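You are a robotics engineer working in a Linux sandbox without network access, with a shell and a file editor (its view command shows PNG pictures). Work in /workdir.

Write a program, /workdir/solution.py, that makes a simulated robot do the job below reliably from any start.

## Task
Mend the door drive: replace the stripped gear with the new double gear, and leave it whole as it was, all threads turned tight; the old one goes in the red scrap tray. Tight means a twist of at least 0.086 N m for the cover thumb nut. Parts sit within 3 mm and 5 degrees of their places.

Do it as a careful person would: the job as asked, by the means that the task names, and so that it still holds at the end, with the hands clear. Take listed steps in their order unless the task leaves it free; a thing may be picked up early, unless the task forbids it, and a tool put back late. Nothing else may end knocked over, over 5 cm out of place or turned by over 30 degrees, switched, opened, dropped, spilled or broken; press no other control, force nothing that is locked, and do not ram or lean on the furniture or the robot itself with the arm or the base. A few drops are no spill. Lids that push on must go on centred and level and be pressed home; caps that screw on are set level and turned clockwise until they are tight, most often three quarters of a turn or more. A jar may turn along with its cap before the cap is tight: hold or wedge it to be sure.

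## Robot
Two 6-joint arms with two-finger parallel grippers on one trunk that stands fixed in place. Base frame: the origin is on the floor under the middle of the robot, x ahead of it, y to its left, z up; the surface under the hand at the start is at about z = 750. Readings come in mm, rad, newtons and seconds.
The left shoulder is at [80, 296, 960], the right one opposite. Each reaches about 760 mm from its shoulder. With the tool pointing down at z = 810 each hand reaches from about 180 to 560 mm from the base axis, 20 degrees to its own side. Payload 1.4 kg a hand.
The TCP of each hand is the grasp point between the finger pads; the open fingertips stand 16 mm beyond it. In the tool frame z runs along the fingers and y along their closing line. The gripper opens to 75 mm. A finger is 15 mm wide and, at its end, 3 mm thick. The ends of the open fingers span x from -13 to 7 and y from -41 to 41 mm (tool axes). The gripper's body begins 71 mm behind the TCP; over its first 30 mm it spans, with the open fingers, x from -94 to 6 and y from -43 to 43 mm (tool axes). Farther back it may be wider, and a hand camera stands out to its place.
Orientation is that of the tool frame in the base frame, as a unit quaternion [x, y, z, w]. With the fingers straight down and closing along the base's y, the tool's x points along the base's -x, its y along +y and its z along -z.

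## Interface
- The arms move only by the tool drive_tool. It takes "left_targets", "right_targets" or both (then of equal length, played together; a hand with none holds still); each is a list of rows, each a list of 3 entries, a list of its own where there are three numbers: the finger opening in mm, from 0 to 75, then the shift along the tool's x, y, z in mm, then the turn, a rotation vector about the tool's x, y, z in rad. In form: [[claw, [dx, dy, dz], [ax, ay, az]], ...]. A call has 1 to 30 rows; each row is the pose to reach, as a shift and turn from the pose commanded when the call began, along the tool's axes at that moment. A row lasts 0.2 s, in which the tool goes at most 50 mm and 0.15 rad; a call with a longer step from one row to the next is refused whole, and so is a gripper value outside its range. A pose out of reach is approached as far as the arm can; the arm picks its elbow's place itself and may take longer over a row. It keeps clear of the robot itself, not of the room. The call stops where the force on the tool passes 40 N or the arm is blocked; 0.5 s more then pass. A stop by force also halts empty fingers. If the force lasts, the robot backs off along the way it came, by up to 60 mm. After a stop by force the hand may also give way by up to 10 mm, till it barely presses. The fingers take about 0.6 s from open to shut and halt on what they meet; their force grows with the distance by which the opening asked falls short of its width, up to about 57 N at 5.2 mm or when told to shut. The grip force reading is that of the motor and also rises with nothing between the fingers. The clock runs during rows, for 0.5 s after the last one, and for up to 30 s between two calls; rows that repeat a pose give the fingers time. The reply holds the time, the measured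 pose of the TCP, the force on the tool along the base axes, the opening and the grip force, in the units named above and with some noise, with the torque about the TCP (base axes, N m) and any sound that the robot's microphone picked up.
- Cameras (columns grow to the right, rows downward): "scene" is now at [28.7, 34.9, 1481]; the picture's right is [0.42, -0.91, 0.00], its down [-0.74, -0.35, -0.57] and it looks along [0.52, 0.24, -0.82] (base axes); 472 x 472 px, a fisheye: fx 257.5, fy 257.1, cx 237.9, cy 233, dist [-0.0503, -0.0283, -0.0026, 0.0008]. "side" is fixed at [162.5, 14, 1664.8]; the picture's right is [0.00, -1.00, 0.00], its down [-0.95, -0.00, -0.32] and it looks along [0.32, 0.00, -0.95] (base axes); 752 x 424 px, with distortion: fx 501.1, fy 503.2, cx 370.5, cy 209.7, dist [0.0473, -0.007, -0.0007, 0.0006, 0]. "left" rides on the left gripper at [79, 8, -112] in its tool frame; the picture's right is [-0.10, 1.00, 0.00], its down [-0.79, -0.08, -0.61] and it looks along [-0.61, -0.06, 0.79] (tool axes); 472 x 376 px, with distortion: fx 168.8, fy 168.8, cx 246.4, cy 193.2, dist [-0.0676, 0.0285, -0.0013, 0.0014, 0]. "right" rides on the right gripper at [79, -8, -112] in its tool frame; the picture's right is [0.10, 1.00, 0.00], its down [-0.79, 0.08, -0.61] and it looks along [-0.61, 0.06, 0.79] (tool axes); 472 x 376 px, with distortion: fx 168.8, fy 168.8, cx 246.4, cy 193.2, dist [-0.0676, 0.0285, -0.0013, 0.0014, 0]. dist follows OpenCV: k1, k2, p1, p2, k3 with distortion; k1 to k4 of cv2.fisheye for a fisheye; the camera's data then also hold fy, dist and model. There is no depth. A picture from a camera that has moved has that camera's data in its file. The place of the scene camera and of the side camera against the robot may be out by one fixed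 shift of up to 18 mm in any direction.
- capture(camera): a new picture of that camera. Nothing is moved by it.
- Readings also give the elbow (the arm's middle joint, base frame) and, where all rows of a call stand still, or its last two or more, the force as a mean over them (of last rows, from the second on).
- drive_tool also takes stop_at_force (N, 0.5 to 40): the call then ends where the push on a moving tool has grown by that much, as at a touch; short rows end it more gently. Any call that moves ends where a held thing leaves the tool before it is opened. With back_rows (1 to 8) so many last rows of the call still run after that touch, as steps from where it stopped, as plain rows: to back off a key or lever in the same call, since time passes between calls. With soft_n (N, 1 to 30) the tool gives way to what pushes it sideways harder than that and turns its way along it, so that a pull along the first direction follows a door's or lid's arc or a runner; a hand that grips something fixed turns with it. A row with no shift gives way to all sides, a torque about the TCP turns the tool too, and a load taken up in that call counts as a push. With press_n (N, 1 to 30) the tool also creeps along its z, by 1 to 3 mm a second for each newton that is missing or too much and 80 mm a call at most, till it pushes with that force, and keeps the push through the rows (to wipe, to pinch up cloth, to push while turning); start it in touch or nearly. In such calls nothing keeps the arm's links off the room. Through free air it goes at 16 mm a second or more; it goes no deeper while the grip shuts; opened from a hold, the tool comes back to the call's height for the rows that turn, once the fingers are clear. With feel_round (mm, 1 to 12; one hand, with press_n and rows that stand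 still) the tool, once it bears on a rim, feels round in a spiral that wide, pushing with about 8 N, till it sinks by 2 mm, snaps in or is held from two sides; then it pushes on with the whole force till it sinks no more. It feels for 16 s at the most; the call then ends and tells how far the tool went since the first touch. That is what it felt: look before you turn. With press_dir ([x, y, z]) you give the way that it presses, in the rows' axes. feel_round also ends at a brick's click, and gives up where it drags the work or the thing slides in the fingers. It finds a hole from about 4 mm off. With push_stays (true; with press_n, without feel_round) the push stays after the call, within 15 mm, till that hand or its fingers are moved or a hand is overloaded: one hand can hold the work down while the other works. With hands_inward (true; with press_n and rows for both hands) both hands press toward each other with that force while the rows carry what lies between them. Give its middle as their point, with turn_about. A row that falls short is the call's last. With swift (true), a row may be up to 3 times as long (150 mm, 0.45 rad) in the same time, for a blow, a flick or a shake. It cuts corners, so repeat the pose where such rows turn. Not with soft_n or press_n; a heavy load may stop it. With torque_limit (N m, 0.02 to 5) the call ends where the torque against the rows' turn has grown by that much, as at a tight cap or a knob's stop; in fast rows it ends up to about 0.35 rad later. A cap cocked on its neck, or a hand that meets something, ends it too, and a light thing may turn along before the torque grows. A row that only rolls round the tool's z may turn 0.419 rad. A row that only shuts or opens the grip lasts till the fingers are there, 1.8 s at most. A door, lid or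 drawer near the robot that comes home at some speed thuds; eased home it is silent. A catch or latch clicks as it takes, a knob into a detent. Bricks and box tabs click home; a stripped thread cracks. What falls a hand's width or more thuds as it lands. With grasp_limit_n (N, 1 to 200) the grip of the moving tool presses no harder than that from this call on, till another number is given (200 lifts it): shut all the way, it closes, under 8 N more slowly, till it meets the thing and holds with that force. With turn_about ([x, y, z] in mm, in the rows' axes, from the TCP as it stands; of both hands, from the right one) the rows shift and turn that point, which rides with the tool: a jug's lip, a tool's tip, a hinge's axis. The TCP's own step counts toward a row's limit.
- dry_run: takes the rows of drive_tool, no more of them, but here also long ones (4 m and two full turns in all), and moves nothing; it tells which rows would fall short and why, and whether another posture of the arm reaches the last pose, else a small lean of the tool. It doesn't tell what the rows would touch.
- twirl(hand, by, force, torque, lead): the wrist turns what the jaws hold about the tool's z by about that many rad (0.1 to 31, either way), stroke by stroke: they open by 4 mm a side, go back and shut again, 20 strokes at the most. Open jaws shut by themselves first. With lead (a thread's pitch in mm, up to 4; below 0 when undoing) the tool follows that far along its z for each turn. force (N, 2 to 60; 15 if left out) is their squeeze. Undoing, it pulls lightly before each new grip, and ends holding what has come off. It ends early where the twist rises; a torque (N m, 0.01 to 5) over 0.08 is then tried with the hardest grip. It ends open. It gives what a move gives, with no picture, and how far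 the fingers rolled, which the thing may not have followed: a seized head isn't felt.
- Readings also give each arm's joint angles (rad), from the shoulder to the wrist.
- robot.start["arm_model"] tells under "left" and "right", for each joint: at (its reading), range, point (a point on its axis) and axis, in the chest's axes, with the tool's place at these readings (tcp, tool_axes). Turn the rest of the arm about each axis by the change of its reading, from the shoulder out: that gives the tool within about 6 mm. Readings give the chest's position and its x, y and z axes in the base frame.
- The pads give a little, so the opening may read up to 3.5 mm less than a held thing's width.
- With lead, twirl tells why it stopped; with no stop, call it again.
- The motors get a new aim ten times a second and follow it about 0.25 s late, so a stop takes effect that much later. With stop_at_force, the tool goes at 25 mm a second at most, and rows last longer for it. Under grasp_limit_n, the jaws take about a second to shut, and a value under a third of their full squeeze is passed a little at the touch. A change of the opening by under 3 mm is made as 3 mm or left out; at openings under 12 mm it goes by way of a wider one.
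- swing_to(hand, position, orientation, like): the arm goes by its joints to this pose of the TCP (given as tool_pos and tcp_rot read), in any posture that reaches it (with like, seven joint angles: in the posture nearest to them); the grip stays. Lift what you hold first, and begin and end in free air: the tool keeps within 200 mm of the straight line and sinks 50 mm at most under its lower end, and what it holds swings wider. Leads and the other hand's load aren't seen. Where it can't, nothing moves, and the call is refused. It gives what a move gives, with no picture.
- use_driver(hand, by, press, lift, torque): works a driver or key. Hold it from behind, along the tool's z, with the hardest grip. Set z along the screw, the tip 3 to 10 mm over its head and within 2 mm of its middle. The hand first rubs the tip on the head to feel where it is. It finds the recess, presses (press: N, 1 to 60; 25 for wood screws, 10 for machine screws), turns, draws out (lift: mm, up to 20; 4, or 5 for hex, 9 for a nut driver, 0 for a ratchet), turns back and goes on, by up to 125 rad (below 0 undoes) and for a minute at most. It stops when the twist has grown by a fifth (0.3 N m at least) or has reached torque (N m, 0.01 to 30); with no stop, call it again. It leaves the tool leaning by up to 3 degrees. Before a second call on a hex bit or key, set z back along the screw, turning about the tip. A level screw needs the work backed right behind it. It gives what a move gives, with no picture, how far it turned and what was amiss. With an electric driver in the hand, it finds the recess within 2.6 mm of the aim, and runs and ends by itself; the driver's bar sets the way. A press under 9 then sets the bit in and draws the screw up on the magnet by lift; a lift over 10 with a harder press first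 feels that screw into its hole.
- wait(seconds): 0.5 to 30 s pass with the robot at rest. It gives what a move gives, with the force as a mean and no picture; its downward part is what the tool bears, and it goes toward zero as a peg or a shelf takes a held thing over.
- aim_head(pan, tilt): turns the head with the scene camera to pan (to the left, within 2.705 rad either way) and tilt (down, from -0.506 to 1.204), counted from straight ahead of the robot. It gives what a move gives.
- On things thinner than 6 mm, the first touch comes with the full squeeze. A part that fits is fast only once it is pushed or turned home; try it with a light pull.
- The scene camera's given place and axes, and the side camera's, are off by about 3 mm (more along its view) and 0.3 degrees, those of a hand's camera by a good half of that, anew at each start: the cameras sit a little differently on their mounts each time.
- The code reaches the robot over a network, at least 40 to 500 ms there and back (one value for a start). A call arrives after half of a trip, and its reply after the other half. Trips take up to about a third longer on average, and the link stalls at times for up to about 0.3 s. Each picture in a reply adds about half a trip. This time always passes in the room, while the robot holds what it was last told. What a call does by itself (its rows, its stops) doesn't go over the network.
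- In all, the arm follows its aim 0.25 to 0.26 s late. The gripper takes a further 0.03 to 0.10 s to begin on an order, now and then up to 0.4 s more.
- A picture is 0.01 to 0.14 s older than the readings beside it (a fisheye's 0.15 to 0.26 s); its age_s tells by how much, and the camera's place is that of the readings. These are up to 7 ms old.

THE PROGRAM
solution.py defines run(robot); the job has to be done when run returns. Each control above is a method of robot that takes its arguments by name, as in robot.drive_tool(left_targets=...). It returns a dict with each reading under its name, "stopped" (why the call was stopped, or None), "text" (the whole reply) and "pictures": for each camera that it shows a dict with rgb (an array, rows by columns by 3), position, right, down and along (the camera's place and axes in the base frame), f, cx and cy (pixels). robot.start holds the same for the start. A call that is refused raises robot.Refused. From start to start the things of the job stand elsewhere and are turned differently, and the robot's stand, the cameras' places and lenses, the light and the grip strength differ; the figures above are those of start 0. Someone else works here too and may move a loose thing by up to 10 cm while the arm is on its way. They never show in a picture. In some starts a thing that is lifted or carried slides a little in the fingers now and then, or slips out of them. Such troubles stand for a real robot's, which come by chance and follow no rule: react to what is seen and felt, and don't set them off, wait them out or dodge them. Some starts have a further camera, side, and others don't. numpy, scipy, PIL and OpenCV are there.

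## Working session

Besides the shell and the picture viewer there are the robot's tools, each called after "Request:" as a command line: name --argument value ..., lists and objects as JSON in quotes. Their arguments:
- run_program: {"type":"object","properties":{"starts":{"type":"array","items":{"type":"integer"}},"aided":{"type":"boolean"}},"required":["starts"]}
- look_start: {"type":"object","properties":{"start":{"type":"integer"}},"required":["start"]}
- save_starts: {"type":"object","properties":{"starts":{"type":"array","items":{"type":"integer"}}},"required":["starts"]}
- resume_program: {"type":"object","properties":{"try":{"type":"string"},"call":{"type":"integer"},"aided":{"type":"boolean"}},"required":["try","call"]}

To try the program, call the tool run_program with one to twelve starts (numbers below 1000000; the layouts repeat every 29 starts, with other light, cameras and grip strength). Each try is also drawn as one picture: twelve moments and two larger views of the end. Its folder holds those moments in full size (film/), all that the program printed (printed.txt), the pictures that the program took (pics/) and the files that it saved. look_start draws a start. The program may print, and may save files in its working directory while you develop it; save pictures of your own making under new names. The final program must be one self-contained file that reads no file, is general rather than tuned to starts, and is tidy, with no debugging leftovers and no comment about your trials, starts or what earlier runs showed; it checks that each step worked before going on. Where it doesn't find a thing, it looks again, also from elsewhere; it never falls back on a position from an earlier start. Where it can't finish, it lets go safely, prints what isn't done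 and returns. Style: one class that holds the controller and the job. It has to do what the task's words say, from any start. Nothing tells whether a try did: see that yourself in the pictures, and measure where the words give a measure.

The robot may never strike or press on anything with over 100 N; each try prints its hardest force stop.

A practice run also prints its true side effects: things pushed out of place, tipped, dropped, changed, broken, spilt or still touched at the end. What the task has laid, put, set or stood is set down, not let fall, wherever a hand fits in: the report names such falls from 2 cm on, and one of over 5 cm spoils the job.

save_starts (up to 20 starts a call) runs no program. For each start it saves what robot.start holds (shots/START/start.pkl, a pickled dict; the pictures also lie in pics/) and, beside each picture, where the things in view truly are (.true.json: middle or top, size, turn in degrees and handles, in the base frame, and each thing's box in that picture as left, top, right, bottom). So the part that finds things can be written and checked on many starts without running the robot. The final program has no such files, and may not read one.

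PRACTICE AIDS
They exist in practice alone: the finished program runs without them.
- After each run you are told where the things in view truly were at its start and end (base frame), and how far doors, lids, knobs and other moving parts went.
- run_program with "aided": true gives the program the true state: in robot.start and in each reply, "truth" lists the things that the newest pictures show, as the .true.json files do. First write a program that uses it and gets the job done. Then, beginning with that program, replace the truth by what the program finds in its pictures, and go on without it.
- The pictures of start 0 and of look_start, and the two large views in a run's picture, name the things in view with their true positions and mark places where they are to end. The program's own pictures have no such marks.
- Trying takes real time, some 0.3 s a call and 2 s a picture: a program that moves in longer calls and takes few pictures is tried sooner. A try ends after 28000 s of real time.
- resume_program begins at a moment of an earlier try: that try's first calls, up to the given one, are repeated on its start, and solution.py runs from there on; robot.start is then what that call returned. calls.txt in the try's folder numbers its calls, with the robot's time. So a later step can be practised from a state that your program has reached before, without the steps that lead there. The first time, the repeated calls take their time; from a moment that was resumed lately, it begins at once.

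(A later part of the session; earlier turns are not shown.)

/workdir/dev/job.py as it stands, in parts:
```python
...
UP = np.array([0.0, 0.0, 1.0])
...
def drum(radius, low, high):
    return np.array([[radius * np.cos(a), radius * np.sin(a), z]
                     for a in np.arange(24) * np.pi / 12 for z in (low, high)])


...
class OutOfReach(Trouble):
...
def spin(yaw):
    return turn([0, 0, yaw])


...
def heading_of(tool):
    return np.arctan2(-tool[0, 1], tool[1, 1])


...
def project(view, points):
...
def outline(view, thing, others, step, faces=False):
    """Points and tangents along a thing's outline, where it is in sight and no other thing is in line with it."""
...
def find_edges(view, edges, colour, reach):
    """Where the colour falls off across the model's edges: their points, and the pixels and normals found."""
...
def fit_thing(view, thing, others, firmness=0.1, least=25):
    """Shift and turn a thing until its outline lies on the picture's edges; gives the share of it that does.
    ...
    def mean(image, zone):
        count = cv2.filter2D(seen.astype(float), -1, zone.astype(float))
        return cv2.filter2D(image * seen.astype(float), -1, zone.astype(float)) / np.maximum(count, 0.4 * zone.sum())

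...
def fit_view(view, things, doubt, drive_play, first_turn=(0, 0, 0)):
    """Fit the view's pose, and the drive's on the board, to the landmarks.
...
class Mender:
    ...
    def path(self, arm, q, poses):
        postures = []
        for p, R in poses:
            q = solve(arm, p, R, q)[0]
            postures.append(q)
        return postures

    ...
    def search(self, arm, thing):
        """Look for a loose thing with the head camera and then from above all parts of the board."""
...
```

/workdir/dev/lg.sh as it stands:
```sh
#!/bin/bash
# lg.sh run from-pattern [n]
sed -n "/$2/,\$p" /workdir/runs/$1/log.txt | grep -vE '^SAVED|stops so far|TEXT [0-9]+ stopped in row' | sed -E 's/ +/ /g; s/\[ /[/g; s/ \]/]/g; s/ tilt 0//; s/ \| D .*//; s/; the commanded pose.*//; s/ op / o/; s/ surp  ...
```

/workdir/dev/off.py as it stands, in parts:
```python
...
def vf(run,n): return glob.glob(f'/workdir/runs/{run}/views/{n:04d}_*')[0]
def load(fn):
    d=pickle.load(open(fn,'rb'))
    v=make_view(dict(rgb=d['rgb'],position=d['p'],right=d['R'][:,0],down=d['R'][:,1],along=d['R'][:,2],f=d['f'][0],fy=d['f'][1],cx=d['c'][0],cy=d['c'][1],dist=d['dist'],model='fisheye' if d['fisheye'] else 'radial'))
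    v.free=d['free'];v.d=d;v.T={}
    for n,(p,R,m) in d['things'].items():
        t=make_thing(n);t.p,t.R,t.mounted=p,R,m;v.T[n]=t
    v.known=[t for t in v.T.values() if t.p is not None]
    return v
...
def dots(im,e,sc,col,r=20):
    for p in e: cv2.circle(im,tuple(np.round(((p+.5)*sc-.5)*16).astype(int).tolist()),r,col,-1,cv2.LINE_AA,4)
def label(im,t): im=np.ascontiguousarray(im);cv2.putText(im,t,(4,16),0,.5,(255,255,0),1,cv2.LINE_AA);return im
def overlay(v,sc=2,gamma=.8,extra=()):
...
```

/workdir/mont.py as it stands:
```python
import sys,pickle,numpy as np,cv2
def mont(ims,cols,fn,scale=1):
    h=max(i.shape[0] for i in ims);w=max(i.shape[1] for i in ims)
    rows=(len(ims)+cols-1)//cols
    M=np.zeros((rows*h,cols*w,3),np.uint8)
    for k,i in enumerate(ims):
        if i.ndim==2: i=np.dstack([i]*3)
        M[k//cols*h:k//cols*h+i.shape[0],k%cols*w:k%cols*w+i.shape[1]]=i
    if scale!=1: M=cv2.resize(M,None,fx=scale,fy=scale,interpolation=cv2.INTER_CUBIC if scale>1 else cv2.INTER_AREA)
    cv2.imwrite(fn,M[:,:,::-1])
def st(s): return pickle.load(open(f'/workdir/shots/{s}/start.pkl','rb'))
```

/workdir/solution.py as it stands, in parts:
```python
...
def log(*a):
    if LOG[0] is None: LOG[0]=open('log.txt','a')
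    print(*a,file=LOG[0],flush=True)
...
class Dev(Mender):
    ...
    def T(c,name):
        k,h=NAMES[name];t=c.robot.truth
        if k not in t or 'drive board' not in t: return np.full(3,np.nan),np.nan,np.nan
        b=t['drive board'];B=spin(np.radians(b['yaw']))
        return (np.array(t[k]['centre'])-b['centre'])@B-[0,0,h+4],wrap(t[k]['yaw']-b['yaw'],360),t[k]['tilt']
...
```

```bash
cd /workdir/dev; cat t22.py; python t22.py 021_start75 409 434; grep -E "^4(2[2-9]|3[0-3])" ../runs/021_start75/calls.txt | cut -c1-200
```

```text
from off import *
import sys
run,a,b=sys.argv[1],int(sys.argv[2]),int(sys.argv[3])
np.set_printoptions(precision=3,suppress=True,linewidth=220)
for m in pickle.load(open(f'/workdir/runs/{run}/moves.pkl','rb')):
    if a<=m[0]<=b: print(m[0],m[2],m[3],len(m[6]),'q0',m[4],'aim',m[6][-1],'q',m[7],'F',m[8])
409 follow travel 31 q0 [-0.376 -0.356  2.137  1.175  1.496 -0.371] aim [0.612 0.805 1.118 1.158 1.77  1.189] q [0.613 0.787 1.124 1.157 1.769 1.19 ] F [-0.1, -1.2, 1.1]
411 follow travel 17 q0 [0.613 0.787 1.124 1.157 1.769 1.19 ] aim [0.644 0.663 1.637 0.462 1.534 0.104] q [0.642 0.646 1.643 0.466 1.541 0.108] F [-0.2, 0.7, 2.1]
413 follow move 5 q0 [0.642 0.646 1.643 0.466 1.541 0.108] aim [0.65  0.691 1.629 0.405 1.549 0.119] q [0.648 0.681 1.64  0.407 1.547 0.115] F [-1.9, -1.3, 0.1]
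415 follow move 4 q0 [0.648 0.681 1.64  0.407 1.547 0.115] aim [0.64  0.711 1.663 0.371 1.539 0.106] q [0.644 0.697 1.665 0.372 1.546 0.113] F [-0.2, 0.3, 0.9]
417 follow move 3 q0 [0.644 0.697 1.665 0.372 1.546 0.113] aim [0.636 0.672 1.665 0.383 1.538 0.102] q [0.642 0.692 1.668 0.378 1.546 0.109] F [2.2, 2.5, -0.8]
419 follow move 3 q0 [0.642 0.692 1.668 0.378 1.546 0.109] aim [0.634 0.669 1.652 0.389 1.537 0.101] q [0.641 0.689 1.657 0.387 1.547 0.111] F [3.2, 3.1, -1.9]
420 squeeze grasp 3 q0 [0.641 0.689 1.657 0.387 1.547 0.111] aim [0.634 0.669 1.652 0.389 1.537 0.101] q [0.641 0.689 1.657 0.388 1.547 0.111] F [4.2, 2.3, 0.4]
422 follow travel 20 q0 [0.641 0.689 1.657 0.388 1.547 0.111] aim [0.49  1.173 0.543 1.135 1.535 0.104] q [0.495 1.188 0.587 1.135 1.543 0.101] F [0.6, -0.3, -2.1]
424 follow move 7 q0 [0.495 1.188 0.587 1.135 1.543 0.101] aim [0.497 1.155 0.667 0.995 1.564 0.132] q [0.498 1.164 0.688 0.986 1.56  0.123] F [11.1, 5.8, 0.0]
425 follow move 2 q0 [0.498 1.164 0.688 0.986 1.56  0.123] aim [0.492 1.186 0.662 0.995 1.557 0.131] q [0.496 1.171 0.674 0.996 1.562 0.127] F [1.3, 1.2, -0.5]
426 follow move 3 q0 [0.496 1.171 0.674 0.996 1.562 0.127] aim [0.498 1.187 0.695 0.965 1.554 0.121] q [0.501 1.178 0.706 0.971 1.564 0.124] F [-11.3, -5.4, 0.6]
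427 follow move 4 q0 [0.501 1.178 0.706 0.971 1.564 0.124] aim [0.492 1.159 0.688 0.951 1.554 0.127] q [0.495 1.161 0.703 0.945 1.561 0.125] F [-3.1, -1.4, -1.1]
428 follow let_go 2 q0 [0.495 1.161 0.703 0.945 1.561 0.125] aim [0.492 1.159 0.693 0.951 1.556 0.127] q [0.495 1.159 0.708 0.947 1.562 0.125] F [-4.5, -2.7, -1.1]
429 follow move 7 q0 [0.495 1.159 0.708 0.947 1.562 0.125] aim [0.491 1.184 0.542 1.095 1.57  0.133] q [0.493 1.154 0.584 1.074 1.565 0.127] F [-10.8, -5.2, -1.5]
430 follow travel 37 q0 [0.493 1.154 0.584 1.074 1.565 0.127] aim [-0.379 -0.381  2.144  1.17   1.49  -0.372] q [0.497 1.275 0.519 1.229 1.566 0.132] F [-11.5, -6.6, -5.0]
422 788.1 s drive_tool
423 788.3 s capture
424 790.5 s drive_tool
425 791.5 s drive_tool
426 792.8 s drive_tool
427 794.3 s drive_tool
428 795.4 s drive_tool
429 797.4 s drive_tool
430 802.1 s drive_tool
431 803.8 s drive_tool
432 814.4 s drive_tool
433 817.1 s drive_tool
```

```bash
cd /workdir; dev/lg.sh 021_start24 '== put the stripped' 70 175 | tail -34| grep -v '^ File\|^ *[~^]\|^ self\|^ try\|^ return'; dev/lg.sh 021_start49 '== put the stripped' 34 175
```

```text
 spot True old [-135.9 -19.5 -1.2] 0.1 true [-136.5 -14.8 -0.5] 116 451 close_in G [-136.2 -19.3 15.5] o31.9
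 spot True old [-134.9 -21.1 1.9] 0.1 true [-136.5 -14.8 -0.5] 116 453 close_in G [-135.3 -22.4 13.5] o31.9
459 972s close_in G [-133.4 -21.8 48.5] h 1.73 s[1.8 0.8 2.4] 0.63 0.48 o31.9 | old [-134.9 -21.1 1.9] 0.1 true [-136.5 -14.8 -0.5] 116
 spot True old [-133.9 -15.1 1.1] 0.1 true [-136.5 -14.8 -0.5] 116 
 spot True old [-131.7 -16.1 -0.4] 0.1 true [-136.5 -14.8 -0.5] 116 461 close_in G [-132.6 -16.5 29.7] o31.9
 spot True old [-131.5 -18.4 1.2] 0.1 true [-136.5 -14.8 -0.5] 116 463 close_in G [-131.5 -17.6 18.] o31.9
 spot True old [-131.4 -18.9 3.3] 0.1 true [-136.5 -14.8 -0.5] 116 465 close_in G [-130.6 -20.1 15.7] o31.9
471 989s close_in G [-133.1 -19.7 48.3] h 1.73 s[-2.4 0.1 0.1] 0.73 0.62 o31.6 | old [-131.4 -18.9 3.3] 0.1 true [-135.1 -13.4 -0.5] 117
 spot True old [-132.7 -13.9 1.] 0.1 true [-135.1 -13.4 -0.5] 117 
 spot True old [-132.4 -15.5 -0.] 0.1 true [-135.1 -13.4 -0.5] 117 473 close_in G [-133.9 -14.8 30.5] o31.6
 spot True old [-132. -17.2 0.8] 0.1 true [-135.1 -13.4 -0.5] 117 475 close_in G [-132.6 -16.7 18.3] o31.6
 spot True old [-131.8 -14.3 -2.8] 98.8 true [-134.4 -12.7 -0.5] 116 477 grasp G [-132. -17.4 16.9] o10.8
480 1006s lay_in_tray G [195.3 44.1 41.7] h 1.15 s[-3.5 2. 1.] 0.55 0.44 o10.8 | old [198.2 50.2 17.8] 65.6 true [190.9 59.4 28.5] 83 tilt 12
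 spot True tray [212.7 55.3 -5.8] -0.1 true [205.1 62.2 0.] 0 
 set_down 481 lag -5.5 Fz -1.0 z -2.6
 set_down 482 lag -1.6 Fz -0.4 z -2.5
 set_down 483 lag -0.1 Fz 2.5 z -4.9
 set_down 484 lag 4.4 Fz 1.6 z -4.3
 STOP 487 stopped in row 17 (right hand): the force on the tool passed its limit at 40 N (the readings are from after the stop)
Traceback (most recent call last):
<run_path>.Trouble: the right arm was stopped on its way: stopped in row 17 (right hand): the force on the tool passed its limit at 40 N (the readings are from after the stop)

 STOP 489 stopped in row 3 (right hand): the force on the tool passed its limit at 40 N (the readings are from after the stop)
===== put the stripped gear in the tray
 spot True tray [208.4 64.2 -0.] 2.2 true [205.1 62.2 0.] 0 (old) 
434 796s overlook G [127.9 -3.8 98.9] h 0.26 s[11.9 -5.4 -3.9] 1.00 1.00 o75.0 | nut [-5.3 28.9 67.] 0.2 true [-5.7 28.3 66.5] -145
436 801s close_in G [114.1 1.7 43.7] h 1.41 s[-2.8 0.4 0.9] 0.92 0.91 o32.2 | old [118.4 5. -1.] 0.1 true [145.7 -63.6 -0.5] -3
 spot True old [148.4 -65.7 -0.4] 0.1 true [145.7 -63.6 -0.5] -3 
438 804s close_in G [146.7 -63.3 43.7] h 1.30 s[-2.2 4.1 -2.6] 0.86 0.78 o32.2 | old [148.4 -65.7 -0.4] 0.1 true [145.7 -63.6 -0.5] -3
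 spot True old [147.5 -64. -0.6] 0.1 true [145.7 -63.6 -0.5] -3 
 spot True old [146.9 -64.1 -1.1] 0.1 true [145.7 -63.6 -0.5] -3 440 close_in G [147.8 -66.5 27.6] o32.2
 spot True old [145.5 -66.1 0.9] 0.1 true [145.7 -63.6 -0.5] -3 442 close_in G [147.6 -67. 16.4] o32.2
 spot True old [144.2 -65.3 1.5] 0.1 true [145.7 -63.6 -0.5] -3 444 close_in G [144.4 -67. 18.3] o32.2
450 817s close_in G [145.6 -66.8 44.] h 1.31 s[0.2 -0.2 -0.4] 0.83 0.72 o31.9 | old [144.2 -65.3 1.5] 0.1 true [145.7 -60.8 -0.5] -5
 spot True old [147.1 -61.9 -0.4] 0.1 true [145.7 -60.8 -0.5] -5 
 spot True old [146.4 -62.7 -0.6] 0.1 true [145.7 -60.8 -0.5] -5 452 close_in G [147.1 -64.5 28.6] o31.9
 spot True old [143.7 -64.1 0.6] 0.1 true [145.7 -60.8 -0.5] -5 454 close_in G [144.6 -65.6 16.] o31.9
 spot True old [143.8 -63.9 1.7] 0.1 true [145.7 -60.8 -0.5] -5 456 close_in G [142.4 -67.5 17.5] o31.9
462 830s close_in G [145.1 -67.2 46.5] h 1.31 s[2.1 -0.8 0.2] 0.84 0.73 o31.9 | old [143.8 -63.9 1.7] 0.1 true [152. -17.7 -0.5] -102
 spot True old [152.1 -23.2 2.6] 0.1 true [152. -17.7 -0.5] -102 
464 833s close_in G [150.8 -22.8 46.] h 1.32 s[0.9 1.8 -0.7] 0.81 0.71 o31.9 | old [152.1 -23.2 2.6] 0.1 true [152. -17.7 -0.5] -102
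 spot True old [154. -19.1 -0.2] 0.1 true [152. -17.7 -0.5] -102 
 spot True old [155.9 -20.5 -0.3] 0.1 true [152. -17.7 -0.5] -102 466 close_in G [153.8 -21.5 28.1] o31.9
 spot True old [155.2 -23.7 1.4] 0.1 true [152. -17.7 -0.5] -102 468 close_in G [156.4 -24.4 16.5] o31.9
 spot True old [152.4 -23.9 4.1] 0.1 true [152. -17.7 -0.5] -102 470 close_in G [152.3 -30.4 15.6] o31.9
 spot True old [151.1 -17.7 -0.] 0.1 true [152. -17.7 -0.5] -102 
480 862s overlook G [149. -17.6 98.7] h 0.13 s[0.5 0.6 -0.] 0.98 0.95 o31.9 | old [151.1 -17.7 -0.] 0.1 true [152. -17.7 -0.5] -102
 spot True old [153.6 -17.6 -2.] 0.1 true [152. -17.7 -0.5] -102 
482 866s close_in G [153.7 -19.4 41.] h 1.32 s[-1. 1. -1.] 0.76 0.64 o31.9 | old [153.6 -17.6 -2.] 0.1 true [152. -17.7 -0.5] -102
 spot True old [154.4 -19.1 -0.5] 0.1 true [152. -17.7 -0.5] -102 
 spot True old [154.2 -20.2 -1.3] 0.1 true [152. -17.7 -0.5] -102 484 close_in G [154.5 -21. 28.6] o31.9
 spot True old [153.2 -22.7 0.8] 0.1 true [152. -17.7 -0.5] -102 486 close_in G [153.6 -23.4 16.8] o31.9
 spot True old [152.2 -22.4 2.1] 0.1 true [152. -17.7 -0.5] -102 488 close_in G [152.1 -24.6 16.8] o31.9
494 879s close_in G [152. -23.9 47.5] h 1.32 s[1.5 -0.1 0.3] 0.85 0.77 o31.9 | old [152.2 -22.4 2.1] 0.1 true [152.7 -17. -0.5] -102
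 spot True old [154.3 -18.6 0.2] 0.1 true [152.7 -17. -0.5] -102 
 spot True old [156. -19.2 -0.8] 0.1 true [152.7 -17. -0.5] -102 496 close_in G [155.1 -20.4 28.7] o31.9
 spot True old [155.7 -20.8 1.8] 0.1 true [152.7 -17. -0.5] -102 498 close_in G [156.1 -21.9 16.2] o31.9
```

```bash
cd /workdir/dev; cat off.py; cat t20.py; ls ../runs/021_start49/views | tail -42 | head -22; for r in 45 47 39 38 51 27 12 6; do ./lg.sh 019_start$r '== put the stripped' 14 150 | grep -E "close_in|grasp|lay_in" | cut -c1-140| sed -n '1p;$p'; done
```

```text
"""offline helpers for saved views"""
import sys,glob,pickle;sys.path.insert(0,'/workdir/dev');sys.path.insert(0,'/workdir')
from job import *
from mont import mont
np.set_printoptions(precision=2,suppress=True,linewidth=220)
def vf(run,n): return glob.glob(f'/workdir/runs/{run}/views/{n:04d}_*')[0]
def load(fn):
    d=pickle.load(open(fn,'rb'))
    v=make_view(dict(rgb=d['rgb'],position=d['p'],right=d['R'][:,0],down=d['R'][:,1],along=d['R'][:,2],f=d['f'][0],fy=d['f'][1],cx=d['c'][0],cy=d['c'][1],dist=d['dist'],model='fisheye' if d['fisheye'] else 'radial'))
    v.free=d['free'];v.d=d;v.T={}
    for n,(p,R,m) in d['things'].items():
        t=make_thing(n);t.p,t.R,t.mounted=p,R,m;v.T[n]=t
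    v.known=[t for t in v.T.values() if t.p is not None]
    return v
def big(v,sc,gamma=1): return cv2.resize((255*(v.rgb.clip(0,255)/255)**gamma).astype(np.uint8),None,fx=sc,fy=sc,interpolation=cv2.INTER_CUBIC)
def dots(im,e,sc,col,r=20):
    for p in e: cv2.circle(im,tuple(np.round(((p+.5)*sc-.5)*16).astype(int).tolist()),r,col,-1,cv2.LINE_AA,4)
def label(im,t): im=np.ascontiguousarray(im);cv2.putText(im,t,(4,16),0,.5,(255,255,0),1,cv2.LINE_AA);return im
def overlay(v,sc=2,gamma=.8,extra=()):
    im=big(v,sc,gamma)
    marks=list(landmarks(v,v.known))+[(v.T[n],outline(v,v.T[n],[],1.5)) for n in extra]
    for t,edges in marks:
        if not len(edges): continue
        dots(im,project(v,edges[:,0]),sc,(255,0,0),14)
        pts,e,n=find_edges(v,edges,t.colour,3)
        if len(pts):
            r=((project(v,pts)-e)*n).sum(1)
            dots(im,e[np.abs(r)<.7],sc,(0,0,255),14);dots(im,e[np.abs(r)>=.7],sc,(255,255,0),14)
    return im
from off import *
import sys
def pic(run,n,name='cover',sc=2):
    v=load(vf(run,n));t=v.T[name]
    im=big(v,sc,.9)
    e=outline(v,t,[],4,True)
    if len(e):
        dots(im,project(v,e[:,0]),sc,(255,0,0),14)
        pts,f,nn=find_edges(v,e,t.colour,3)
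        if len(pts): dots(im,f,sc,(255,255,0),14)
    im=im[:300*sc]
    return label(im,f'{run} {n} {t.name}')
ims=[pic(*(lambda a:(a[0],int(a[1])))(a.split(':')),name=sys.argv[1]) for a in sys.argv[2:]]
while len(ims)%2: ims.append(ims[0]*0)
cv2.imwrite('/workdir/v/a.png',np.vstack([np.hstack(ims[i:i+2]) for i in range(0,len(ims),2)])[...,::-1])
0343_swing.pkl
0345_grasp.pkl
0349_swing.pkl
0351_grasp.pkl
0355_swing.pkl
0357_grasp.pkl
0361_swing.pkl
0363_grasp.pkl
0367_swing.pkl
0369_grasp.pkl
0381_swing.pkl
0383_grasp.pkl
0402_swing.pkl
0404_grasp.pkl
0412_swing.pkl
0414_grasp.pkl
0431_head.pkl
0434_overlook.pkl
0436_close_in.pkl
0438_close_in.pkl
0440_close_in.pkl
0442_close_in.pkl
409 853s close_in G [140.2 -63.7 41.2] h 2.19 s[8.2 -2.3 -2.3] 0.82 0.70 o31.8 | old [130.7 -62.6 -3.] 0.1 true [129. -61. -0.5] 0
417 864s lay_in_tray G [206.5 61. 59.7] h 1.94 s[-2.7 2.3 1.9] 0.74 0.57 o11.5 | old [207.2 58.8 38.2] 111.0 true [206. 59. 41.5] -14 tilt 7
545 980s close_in G [-118.8 -96.9 36.1] h 1.82 s[5.9 -22.3 -4.6] 0.81 0.71 o32.4 | old [-125.3 -73.7 -1.7] 0.2 true [-134.4 -75. -0.5] 3
557 999s lay_in_tray G [200.4 43. 50.] h 1.22 s[-1.6 -3. -5.6] 0.66 0.53 o10.7 | old [204.2 51.2 23.8] 69.7 true [200.1 55.9 39.5] -30 tilt 
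413 891s close_in G [-79.6 -55.6 39.9] h 1.73 s[3.2 1. -1.4] 0.85 0.78 o32.4 | old [-81.6 -55.2 -2.1] -0.2 true [-85.6 -55.9 -0.5] 0
424 910s lay_in_tray G [208.8 62.6 51.2] h 1.15 s[4.9 -0.3 -13.3] 0.79 0.54 o10.8 | old [210.3 65.9 30.6] 65.9 true [204.4 57.3 36.5] -33 ti
373 684s close_in G [-127.6 -64.3 44.2] h 1.85 s[2.2 0.4 -0.7] 0.69 0.54 o32.1 | old [-131.5 -64.9 -1.5] 0.1 true [-130.8 -64.3 -0.5] 1
385 699s lay_in_tray G [212.1 57.2 54.2] h 1.21 s[4.1 2.2 -5.2] 0.88 0.74 o10.5 | old [213.7 61.3 32.1] 69.3 true [208.6 57.3 41.5] -35 tilt
444 756s close_in G [-123.5 -64.7 40.1] h 2.61 s[6.4 2.3 -0.9] 0.86 0.80 o32.4 | old [-130.4 -65.6 -1.8] 0.1 true [-131. -65. -0.5] 0
456 771s lay_in_tray G [203.7 58. 64.9] h 1.79 s[-4.2 0.2 3.1] 0.84 0.69 o11.1 | old [204.4 53.9 38.8] 102.4 true [204. 53. 44.5] -47 tilt 7
533 903s close_in G [-125.5 -79.1 40.1] h 1.75 s[-2. -2. 0.2] 0.91 0.86 o31.8 | old [-124.2 -73.4 -2.7] 0.1 true [-132.9 -72.1 -0.5] 0
547 921s lay_in_tray G [202.8 57.3 52.8] h 1.10 s[1.7 -2. -0.6] 0.86 0.71 o10.8 | old [204.3 60.4 28.9] 63.2 true [200.1 51.6 35.5] -37 tilt
368 738s close_in G [-130.1 -67.1 42.] h 1.85 s[1.8 -1.1 0.] 0.60 0.46 o32.4 | old [-133.3 -65. -2.7] 0.0 true [-135.1 -64.3 -0.5] 0
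382 758s lay_in_tray G [203.8 51. 41.] h 1.19 s[2.4 4.9 -1.3] 0.64 0.56 o10.6 | old [207.6 56.9 17.6] 68.0 true [205.8 46. 29.5] -37 tilt 11
581 972s close_in G [-125.8 -76. 37.2] h 1.80 s[3.1 -12.4 -5.1] 0.82 0.71 o31.8 | old [-129.4 -61.1 -1.6] 0.3 true [-129.4 -60.1 -0.5] 2
592 988s lay_in_tray G [201.5 51.5 55.4] h 1.21 s[0.3 5.3 -1.3] 0.70 0.59 o11.5 | old [203.8 56.6 27.9] 69.4 true [198.7 54.4 40.5] -30 tilt
```

```bash
cd /workdir/dev; cat > t26.py <<'EOF'
from off import *
import sys
ims=[]
for a in sys.argv[2:]:
    run,n=a.split(':');v=load(vf(run,int(n)))
    t=v.T[sys.argv[1]]
    im=overlay(v,2,.9)
    e=outline(v,t,[],1.5,True)
    dots(im,project(v,e[:,0]),2,(255,0,255),14)
    pts,f,nn=find_edges(v,e,t.colour,3)
    if len(pts): dots(im,f,2,(0,255,255),14)
    dots(im,project(v,drum(6,25,25)+t.p),2,(255,255,255),14)
    ims.append(label(im[:620],a))
while len(ims)%2: ims.append(ims[0]*0)
cv2.imwrite('/workdir/v/a.png',np.vstack([np.hstack(ims[i:i+2]) for i in range(0,len(ims),2)])[...,::-1])
EOF
python t26.py 'old gear' 021_start49:464 021_start49:466 021_start49:468 021_start49:470
```

```text
(no output)
```

View /workdir/v/a.png

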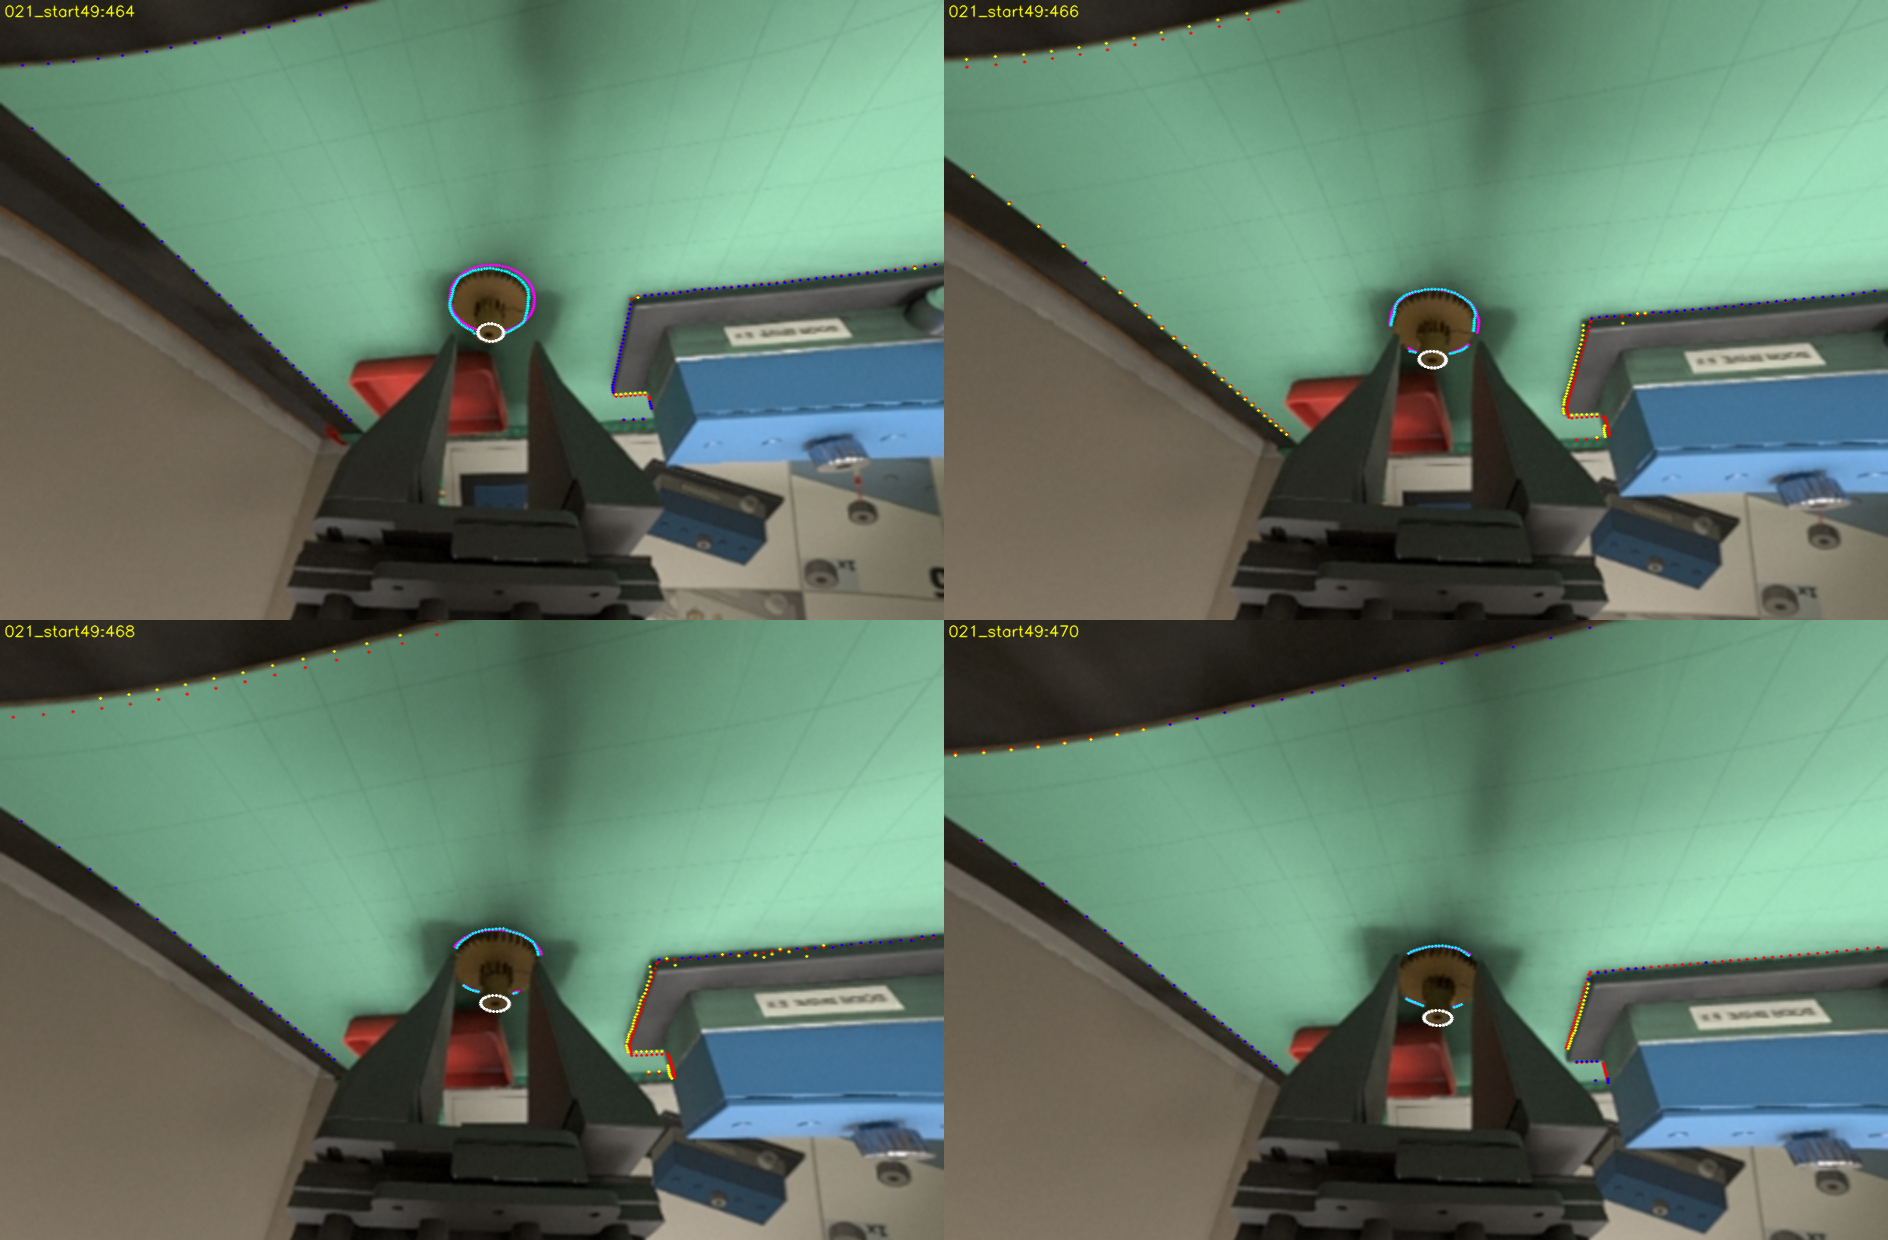

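```bash
cd /workdir/dev; cat > t27.py <<'EOF'
from off import *
import sys,re,os
rows=[]
for run in sorted(glob.glob('/workdir/runs/019_*')+glob.glob('/workdir/runs/021_*')):
    L=open(run+'/log.txt').read().split('\n');seq=[]
    for i,l in enumerate(L):
        m=re.search(r'spot (True|False) (nut|output gear|old gear|new gear) est .* (\d+) close_in G',l)
        if not m: continue
        n=int(m.group(3));name=m.group(2)
        last=not re.search(r'\d+ close_in G',L[i+1]) or 'spot' not in L[i+1]
        ok='grasp G' in L[i+1]
        v=load(vf(os.path.basename(run),n));t=v.T[name];d=v.d
        R=v.R@d['eye'][1].T;G=v.p-R@d['eye'][0]+R@[-2,0,10]
        h=heading_of(R);H=spin(h)
        A=(t.p+t.grip*UP-G)@H
        body=[]
        sh=fit_view(v,v.known,1,0.4)
        R2=v.R@d['eye'][1].T;G2=v.p-R2@d['eye'][0]+R2@[-2,0,10]
        tp=d['truth'][name][0]*[1,1,0]
        B=(tp+t.grip*UP-G2)@H
        t.p=t.p*[1,1,0];s=fit_thing(v,t,[],1e6)
        C=(t.p+t.grip*UP-G2)@H
        rows.append((os.path.basename(run),n,name,d['arm'],last,ok,np.degrees(np.arccos(-R[2,2])),h,A,B,C,sh,s,G2-G))
pickle.dump(rows,open('t27.pkl','wb'))
EOF
time python t27.py; cat > t28.py <<'EOF'
import pickle,numpy as np
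np.set_printoptions(precision=1,suppress=True,linewidth=220)
rows=pickle.load(open('t27.pkl','rb'))
for name in('nut','output gear','new gear','old gear'):
    r=[x for x in rows if x[2]==name and x[4]]
    for k,lab in((8,'A'),(10,'C')):
        e=np.array([x[k]-x[9] for x in r]);print(name,len(r),lab,'-B mean',e.mean(0),'sd',e.std(0),'max',np.abs(e).max(0))
    e=np.array([x[9] for x in r]);print('   B mean',e.mean(0),'sd',e.std(0),'max',np.abs(e).max(0))
for x in rows:
    if x[4] and (x[2]=='old gear' or not x[5]): print(x[0][2:].replace('_start',' '),x[1],x[2][:3],x[5],'%.0f h%.1f'%x[6:8],'A',x[8],'B',x[9],'C',x[10],'%.2f %.2f'%x[11])
EOF
python t28.py
```

```text
nut 27 A -B mean [-1.8 -0.6  0.5] sd [3.3 1.  1.2] max [7.4 2.5 3.6]
nut 27 C -B mean [-1.3 -0.6  0. ] sd [2.8 1.  0. ] max [7.4 2.5 0. ]
   B mean [ 3.5  2.2 -0.6] sd [2.9 2.3 3. ] max [7.3 9.7 8.9]
output gear 26 A -B mean [ 0.1 -1.2  0.3] sd [5.2 1.6 2.8] max [12.2  4.3  6.8]
output gear 26 C -B mean [ 0.4 -1.3  0. ] sd [3.9 1.3 0. ] max [10.3  4.   0. ]
   B mean [ 0.4  2.3 -0.4] sd [5.1 1.9 2.4] max [11.1  6.2  5.2]
new gear 28 A -B mean [ 1.  -0.7 -1.1] sd [2.8 2.2 2.2] max [ 9.1 10.4  8.8]
new gear 28 C -B mean [ 0.5 -0.7 -0. ] sd [2.3 2.1 0. ] max [ 8.3 10.6  0. ]
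   B mean [-0.9  0.7  1.4] sd [3.  2.6 2.6] max [8.2 8.9 8.4]
old gear 29 A -B mean [-3.  -2.3  1.1] sd [1.6 1.9 1.8] max [5.7 8.4 5.1]
old gear 29 C -B mean [-2.  -2.3  0. ] sd [1.5 1.9 0. ] max [5.1 8.4 0. ]
   B mean [4.5 2.2 2.7] sd [3.3 2.2 3.6] max [12.   7.9 10. ]
9 12 258 nut False 11 h0.0 A [ 3.7  0.5 -6. ] B [ 5.5  2.1 -7.1] C [ 4.7  0.5 -7.1] 0.94 0.82
9 12 260 nut False 11 h0.0 A [3.2 1.4 1.8] B [6.7 2.8 0.9] C [4.2 1.4 0.9] 0.92 0.71
9 12 262 nut False 12 h0.0 A [ 1.5  0.9 -0. ] B [ 4.8  2.1 -0.1] C [ 1.5  0.9 -0.1] 0.87 1.00
9 12 370 old False 19 h1.9 A [ 0.3  0.5 -9.2] B [  1.6   2.  -10. ] C [  1.    0.5 -10. ] 0.50 0.26
9 12 372 old False 19 h1.9 A [-0.1  0.2  3.6] B [2.6 1.7 1.7] C [1.7 0.3 1.7] 0.44 0.04
9 12 374 old False 19 h1.9 A [ 1.9 -0.6  6.6] B [5.7 1.5 4.1] C [ 4.4 -0.5  4.1] 0.67 0.54
9 20 224 out False 12 h0.0 A [-0.2  1.2 -9.6] B [-8.3  5.3 -3.3] C [-4.5  1.3 -3.3] 0.81 0.78
9 20 226 out False 12 h0.0 A [ 0.5  1.3 -5.6] B [-7.8  5.6  1.1] C [-4.2  1.8  1.1] 0.91 0.90
9 20 228 out False 12 h0.0 A [ 0.6  1.3 -5.6] B [-7.9  5.5  1. ] C [-4.   1.7  1. ] 0.87 0.84
9 20 286 nut False 11 h0.0 A [ 1.9  2.9 -7.1] B [ 2.3  3.1 -7.6] C [ 2.4  2.9 -7.6] 0.83 1.00
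9 20 288 nut False 11 h0.0 A [ 3.5  3.4 -0. ] B [ 3.   3.4 -0.9] C [ 4.4  3.4 -0.9] 0.82 1.00
9 20 290 nut False 11 h0.0 A [ 3.6  3.5 -0.3] B [ 3.5  3.9 -0.8] C [ 4.1  3.5 -0.8] 0.82 1.00
9 27 539 old True 18 h1.8 A [ 4.7 -1.7  2.7] B [ 9.1 -0.8 -0.4] C [ 7.9 -1.6 -0.4] 0.63 0.49
9 38 255 nut False 12 h0.0 A [ 1.9  1.8 -9.6] B [ 3.5  2.  -8.9] C [ 2.   1.7 -8.9] 0.94 0.83
9 38 379 old True 19 h1.8 A [0.5 0.8 4. ] B [3.7 4.  2. ] C [2.4 0.9 2. ] 0.61 0.33
9 39 419 old True 18 h1.7 A [ 2.5 -0.2  4.2] B [5.5 4.6 1.4] C [ 5.2 -0.   1.4] 0.75 0.67
9 45 413 old True 19 h2.2 A [-0.5 -0.   1.1] B [0.7 2.7 2.6] C [-1.7 -0.2  2.6] 0.85 0.65
9 46 207 new False 1 h0.0 A [ 2.2 -2.2 -9.5] B [-0.3 -2.4 -5.7] C [ 0.3 -2.4 -5.7] 0.73 0.88
9 47 551 old True 18 h1.8 A [ 2.2 -0.5  6.8] B [4.8 0.9 4.5] C [ 4.6 -0.4  4.5] 0.58 0.27
9 51 450 old True 19 h2.6 A [-2.2 -1.1 -2.4] B [-0.4 -0.4 -2.8] C [-1.9 -1.1 -2.8] 0.72 0.60
9 6 587 old True 19 h1.8 A [-1.2 -1.1 -0.2] B [-0.4 -3.4 -0.5] C [-0.8 -1.  -0.5] 0.52 0.14
1 11 423 old True 19 h1.8 A [1.5 1.9 2.7] B [3.3 3.7 1.6] C [2.6 1.9 1.6] 0.52 0.14
1 14 449 old True 18 h1.8 A [3.7 0.1 6.3] B [7.3 3.  3.7] C [6.3 0.  3.7] 0.52 0.22
1 15 450 old True 19 h2.1 A [ 0.5 -0.1  2.6] B [2.6 1.6 2.5] C [ 0.6 -0.1  2.5] 0.50 0.33
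1 23 565 old True 19 h1.9 A [ 0.6 -0.5  3.8] B [4.6 0.9 1.1] C [ 3.1 -0.5  1.1] 0.42 0.06
1 24 409 old False 19 h1.7 A [ 1.1 -0.5  3.7] B [4.2 7.9 4.5] C [ 0.3 -0.5  4.5] 0.50 0.20
1 24 423 old False 18 h1.7 A [4.  0.7 9.5] B [9.7 4.6 8.9] C [4.6 0.7 8.9] 0.74 0.61
1 24 435 old False 18 h1.7 A [ 0.3 -0.9  7.7] B [5.3 2.5 7.5] C [ 0.5 -0.9  7.5] 0.69 0.59
1 24 453 old False 19 h1.7 A [ 1.3 -0.6  8.4] B [6.3 3.  8.2] C [ 1.4 -0.6  8.2] 0.66 0.52
1 24 465 old False 19 h1.7 A [1.4 0.6 7.6] B [5.3 4.2 7.8] C [1.1 0.6 7.8] 0.67 0.55
1 24 475 old True 19 h1.7 A [-0.6 -0.5  2.6] B [2.9 2.5 3.1] C [-1.1 -0.5  3.1] 0.71 0.60
1 25 384 old True 19 h1.8 A [-0.1 -1.4  0.9] B [ 2.8 -0.1 -1.3] C [ 2.  -1.1 -1.3] 0.53 0.25
1 49 444 old False 19 h1.3 A [1.6 0.6 3.2] B [3.6 3.1 1.9] C [2.9 0.6 1.9] 0.71 0.43
1 49 456 old False 18 h1.3 A [ 3.7 -0.4  4.2] B [7.2 1.4 2.4] C [ 5.6 -0.2  2.4] 0.62 0.24
1 49 470 old False 18 h1.3 A [6.3 1.5 8.4] B [12.   4.9  4.4] C [10.5  1.3  4.4] 0.60 0.36
1 49 488 old False 18 h1.3 A [2.1 0.5 5.3] B [6.2 3.9 2.4] C [4.8 0.6 2.4] 0.58 0.38
1 49 500 old False 18 h1.3 A [5.4 1.  8.1] B [9.9 4.2 4.8] C [8.7 0.9 4.8] 0.60 0.37
1 61 545 old True 20 h2.6 A [-2.   0.9 -1. ] B [-4.   0.1  4.1] C [-7.1  1.2  4.1] 0.75 0.68
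1 74 426 old True 19 h2.2 A [-0.5 -1.8  4. ] B [2.  0.7 3.7] C [-0.3 -1.7  3.7] 0.83 0.94
1 75 418 old True 18 h1.4 A [ 2.7 -0.6  4.7] B [ 5.  -0.6  5. ] C [ 2.4 -0.5  5. ] 0.54 0.35
1 84 213 out False 12 h0.1 A [0.4 7.2 5.9] B [9.9 6.2 2.6] C [3.1 6.4 2.6] 0.76 0.66
real	0m16.872s
user	0m16.747s
sys	0m0.205s
```

```bash
cd /workdir/dev; cat > t29.py <<'EOF'
from off import *
import os
np.set_printoptions(precision=0,suppress=True,linewidth=220,formatter={'float':lambda x:'%3.0f'%x})
for run in sorted(glob.glob('/workdir/runs/021_*')):
    M=pickle.load(open(run+'/moves.pkl','rb'))
    for arm in('left','right'):
        X=[(m[6][-1]-m[7],m[7]-m[4],m[6]) for m in M if m[1]==arm and m[2]=='follow' and m[3] in('move','travel')]
        out=[]
        for j in range(5):
            # direction of last motion of the aim
            d=[];l=[]
            for lag,dq,A in X:
                s=A[-1,j]-A[max(0,len(A)-5),j]
                if abs(dq[j])>.012 and abs(lag[j])<.04 and (s*dq[j]>0 or len(A)<6): d.append(np.sign(dq[j]));l.append(lag[j]*1e3)
            d,l=np.array(d),np.array(l)
            out.append([np.median(l[d==s]) if (d==s).sum() else np.nan for s in(1,-1)]+[np.median(np.abs(l-np.array([np.median(l[d==s]) for s in d])))*1.5 if len(d) else np.nan])
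        o=np.array(out);print('%3s'%run.split('start')[1],arm[0],'%3d'%len(X),'+',o[:,0],'-',o[:,1],'sd',o[:,2])
EOF
python t29.py; python - <<'EOF'
import pickle
for r in ('021_start24','021_start49'):
    print([(m[0],m[11]) for m in pickle.load(open(f'/workdir/runs/{r}/moves.pkl','rb')) if m[1]=='right' and m[2]=='squeeze'])
EOF
```

```text
 11 l  83 + [  2  12   4   7   7] - [ -5 -13 -11 -10  -7] sd [  2   3   3   5   3]
 11 r  16 + [  8  11  11   8   4] - [ -2 -20  -9  -9 -11] sd [  3   1   4   5   3]
 14 l  85 + [  4  10   8   8   8] - [ -5 -18 -10  -7  -7] sd [  2   5   8   7   3]
 14 r  15 + [  3   6   2   7   5] - [ -4 -21 -12  -5  -7] sd [  1   3   5   6   2]
 15 l  97 + [  3  13   6   9   4] - [ -4 -16 -11  -9  -8] sd [  2   5   7   6   2]
 15 r  13 + [  3   9   5  10   2] - [ -5 -21   1  -6 -10] sd [  1   4   6   3   3]
 21 l  63 + [  4  11   8   9   4] - [ -5 -17 -12 -10  -6] sd [  2   3   9   7   2]
 21 r   0 + [nan nan nan nan nan] - [nan nan nan nan nan] sd [nan nan nan nan nan]
 23 l  93 + [  2  12   6  10   7] - [ -8 -17 -11  -8  -9] sd [  1   4   4   7   1]
 23 r  13 + [ -0  11  -0   4   4] - [ -5  -9 -12  -1 -12] sd [  0  10   5   1   3]
 24 l  89 + [  5  13   5   6   7] - [ -6 -15 -12  -7  -3] sd [  1   4   6   7   1]
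 24 r  44 + [  1  12   5   7   4] - [ -7 -21 -10  -6  -7] sd [  1   2   4   4   0]
 25 l  89 + [  3  10   7   7   6] - [ -3 -16 -11  -7  -8] sd [  2   5   6   6   2]
 25 r  12 + [  1  16   5  20  10] - [ -4 -10 -31  -8  -6] sd [  4   3   3   4   2]
 49 l  98 + [  3  12   8   5   9] - [ -3 -14  -8 -11  -3] sd [  3   5   5   6   3]
 49 r  35 + [  2  12   4   6   8] - [ -4 -14 -15  -7  -8] sd [  1   2   6   5   3]
 61 l  91 + [  4  12   7   6   3] - [ -5 -18  -5  -9  -7] sd [  1   3   8   7   1]
 61 r  11 + [  7  25  -2  12 nan] - [  6  -4 -21  -1  -2] sd [  0   7   4  10   0]
 74 l  99 + [  5  11   4   8   8] - [ -4 -19 -13  -6  -7] sd [  1   7   8   4   4]
 74 r  13 + [  1   9  15  11  10] - [ -7 -24  -5 -12  -6] sd [  3   3   6   3   2]
 75 l 104 + [  3  10   9   6   7] - [ -5 -15 -10 -11  -4] sd [  2   4   5   3   2]
 75 r  13 + [ -1  14  -9  21   3] - [ -5  -6 -13  -2 nan] sd [  0   5   3   4   2]
 84 l  93 + [  4  11  -2  19   5] - [ -3  -8 -16  -3  -3] sd [  2   9  11   7   4]
 84 r   0 + [nan nan nan nan nan] - [nan nan nan nan nan] sd [nan nan nan nan nan]
[(411, 0.0), (425, 0.0), (437, 0.0), (455, 8.7), (467, 8.7), (476, 10.8)]
[(446, 0.0), (458, 0.0), (472, 0.0), (490, 0.0), (502, 0.0)]
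```

```bash
cd /workdir/dev; cat > t30.py <<'EOF'
from off import *
import sys,re,os
rows=[]
for run in sorted(glob.glob('/workdir/runs/01[479]_*')+glob.glob('/workdir/runs/021_*')):
    if not os.path.exists(run+'/moves.pkl'): continue
    M=pickle.load(open(run+'/moves.pkl','rb'));V={int(os.path.basename(f)[:4]):f for f in glob.glob(run+'/views/*')}
    for m in M:
        if m[2]!='squeeze': continue
        ns=[n for n in V if m[0]-2<=n<m[0]]
        if not ns or 'close_in' not in V[max(ns)]: continue
        try: v=load(V[max(ns)])
        except Exception: continue
        d=v.d
        R=v.R@d['eye'][1].T;p=v.p-R@d['eye'][0];G=p+R@[-2,0,10]
        c=[t for t in v.known if hasattr(t,'grip') and t.radius]
        t=min(c,key=lambda t:np.linalg.norm(t.p+t.grip*UP-G))
        if np.linalg.norm(t.p+t.grip*UP-G)>14 or (t.mounted and v.T['cover'].mounted and t.name!='nut'): continue
        A=(t.p+t.grip*UP-p)@R
        C=A
        if not t.mounted:
            fit_view(v,v.known,1,0.4);R=v.R@d['eye'][1].T;p=v.p-R@d['eye'][0]
            t.p=t.p*[1,1,0];s=fit_thing(v,t,[],1e6);C=(t.p+t.grip*UP-p)@R
        rows.append((os.path.basename(run),m[0],t.name,t.mounted,m[1],abs(m[11]-t.width)<2.5,m[11],A,C))
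pickle.dump(rows,open('t30.pkl','wb'))
np.set_printoptions(precision=1)
for key in sorted({r[2:5] for r in rows}):
    r=[x for x in rows if x[2:5]==key and x[5]]
    if not r: continue
    C=np.array([x[8] for x in r]);A=np.array([x[7] for x in r]);print(key,len(r),'A',A.mean(0),A.std(0),'C',C.mean(0),C.std(0),'x range %.1f %.1f z %.1f %.1f'%(C[:,0].min(),C[:,0].max(),C[:,2].min(),C[:,2].max()))
for x in rows:
    if not x[5]: print(x)
EOF
python t30.py
```

```text
('new gear', False, 'left') 49 A [-2.4  0.4  9.4] [1.6 1.9 1.5] C [-2.8  0.6  9.3] [2.5 2.  2.3] x range -8.6 4.5 z 1.7 14.5
('nut', False, 'left') 24 A [-3.8  1.3  9.5] [1.7 2.2 1.6] C [-4.1  1.2 10. ] [1.3 2.2 1.6] x range -7.6 -1.9 z 6.6 13.0
('old gear', False, 'right') 17 A [-3.7 -0.4  7.5] [2.5 0.9 2. ] C [-4.3 -0.3  8.6] [3.4 0.9 2.4] x range -9.4 3.2 z 3.7 12.9
('old gear', True, 'left') 39 A [-2.9  0.3  9. ] [1.1 1.5 1. ] C [-2.9  0.3  9. ] [1.1 1.5 1. ] x range -5.1 0.9 z 7.0 10.8
('output gear', False, 'left') 35 A [-2.8  0.7 10.2] [1.1 1.6 2.1] C [-3.1  1.1 10.7] [1.5 1.7 2.3] x range -6.1 1.7 z 6.5 15.5
('output gear', True, 'left') 39 A [-3.2 -0.6 10.5] [1.  1.5 1.3] C [-3.2 -0.6 10.5] [1.  1.5 1.3] x range -5.4 -1.1 z 7.8 14.2
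('021_start24', 411, 'old gear', False, 'right', False, 0.0, array([-4.2, -0.5,  6.9]), array([-3.7, -0.4,  5.8]))
('021_start24', 425, 'old gear', False, 'right', False, 0.0, array([-8.7,  0.6,  2.1]), array([-9.1,  0.9,  2.9]))
('021_start24', 437, 'old gear', False, 'right', False, 0.0, array([-4.8, -0.9,  2.8]), array([-4.8, -0.7,  3. ]))
('021_start24', 455, 'old gear', False, 'right', False, 8.7, array([-5.9, -0.7,  2.5]), array([-5.9, -0.6,  2.6]))
('021_start24', 467, 'old gear', False, 'right', False, 8.7, array([-5.7,  0.6,  3.3]), array([-5.6,  0.7,  3. ]))
('021_start49', 446, 'old gear', False, 'right', False, 0.0, array([-4.5,  0.6,  7.5]), array([-5.3,  0.6,  9.1]))
('021_start49', 458, 'old gear', False, 'right', False, 0.0, array([-6.9, -0.4,  7.2]), array([-8. , -0.2,  9.5]))
('021_start49', 472, 'old gear', False, 'right', False, 0.0, array([-10.6,   1.5,   3.9]), array([-13.3,   1.3,   8.9]))
('021_start49', 490, 'old gear', False, 'right', False, 0.0, array([-5.7,  0.5,  5.7]), array([-7.3,  0.6,  9.2]))
('021_start49', 502, 'old gear', False, 'right', False, 0.0, array([-9.6,  1. ,  3.9]), array([-11.8,   0.9,   8.1]))
('021_start84', 215, 'output gear', False, 'left', False, 0.0, array([-3.6,  7. ,  4.2]), array([-5.6,  6.4,  7.9]))
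```

```bash
cd /workdir/dev; cat > t31.py <<'EOF'
from off import *
import os
rows=pickle.load(open('t27.pkl','rb'));out={}
for x in rows:
    v=load(vf(x[0],x[1]));t=v.T[x[2]];d=v.d
    if t.name=='nut': continue
    fit_view(v,v.known,1,0.4);R=v.R@d['eye'][1].T;G=v.p-R@d['eye'][0]+R@[-2,0,10]
    t.p=t.p*[1,1,0];fit_thing(v,t,[],1e6);p0=t.p.copy();r=t.faces[0][:,0].max();zs=[]
    for z0 in (0,1,2,3,4):
        t.faces=[drum(r,z0,5)];t.p=p0.copy();fit_thing(v,t,[],.01);zs.append(t.p[2])
    out.setdefault((t.name,'hi' if G[2]>t.grip+5 else 'lo'),[]).append(zs)
np.set_printoptions(precision=1)
for k in sorted(out): a=np.array(out[k]);print(k,len(a),np.median(a,0),a.std(0))
EOF
python t31.py
```

```text
('new gear', 'hi') 25 [-2.2 -1.5 -0.9 -0.3  0.5] [2.  1.9 2.  2.3 2.5]
('new gear', 'lo') 50 [-2.2 -1.2 -0.3  0.6  1.4] [2.6 2.5 2.6 2.7 3. ]
('old gear', 'hi') 27 [-2.3 -1.4 -0.4  0.2  0.4] [1.4 1.3 1.4 1.5 2.5]
('old gear', 'lo') 50 [-2.2 -1.   0.2  1.6  3.1] [1.2 1.3 1.4 1.6 1.9]
('output gear', 'hi') 23 [-2.9 -1.6 -0.4  1.   2.4] [0.9 0.9 1.  1.  1.1]
('output gear', 'lo') 37 [-3.1 -1.5 -0.2  1.5  2.9] [2.4 2.4 2.5 2.5 2.6]
```

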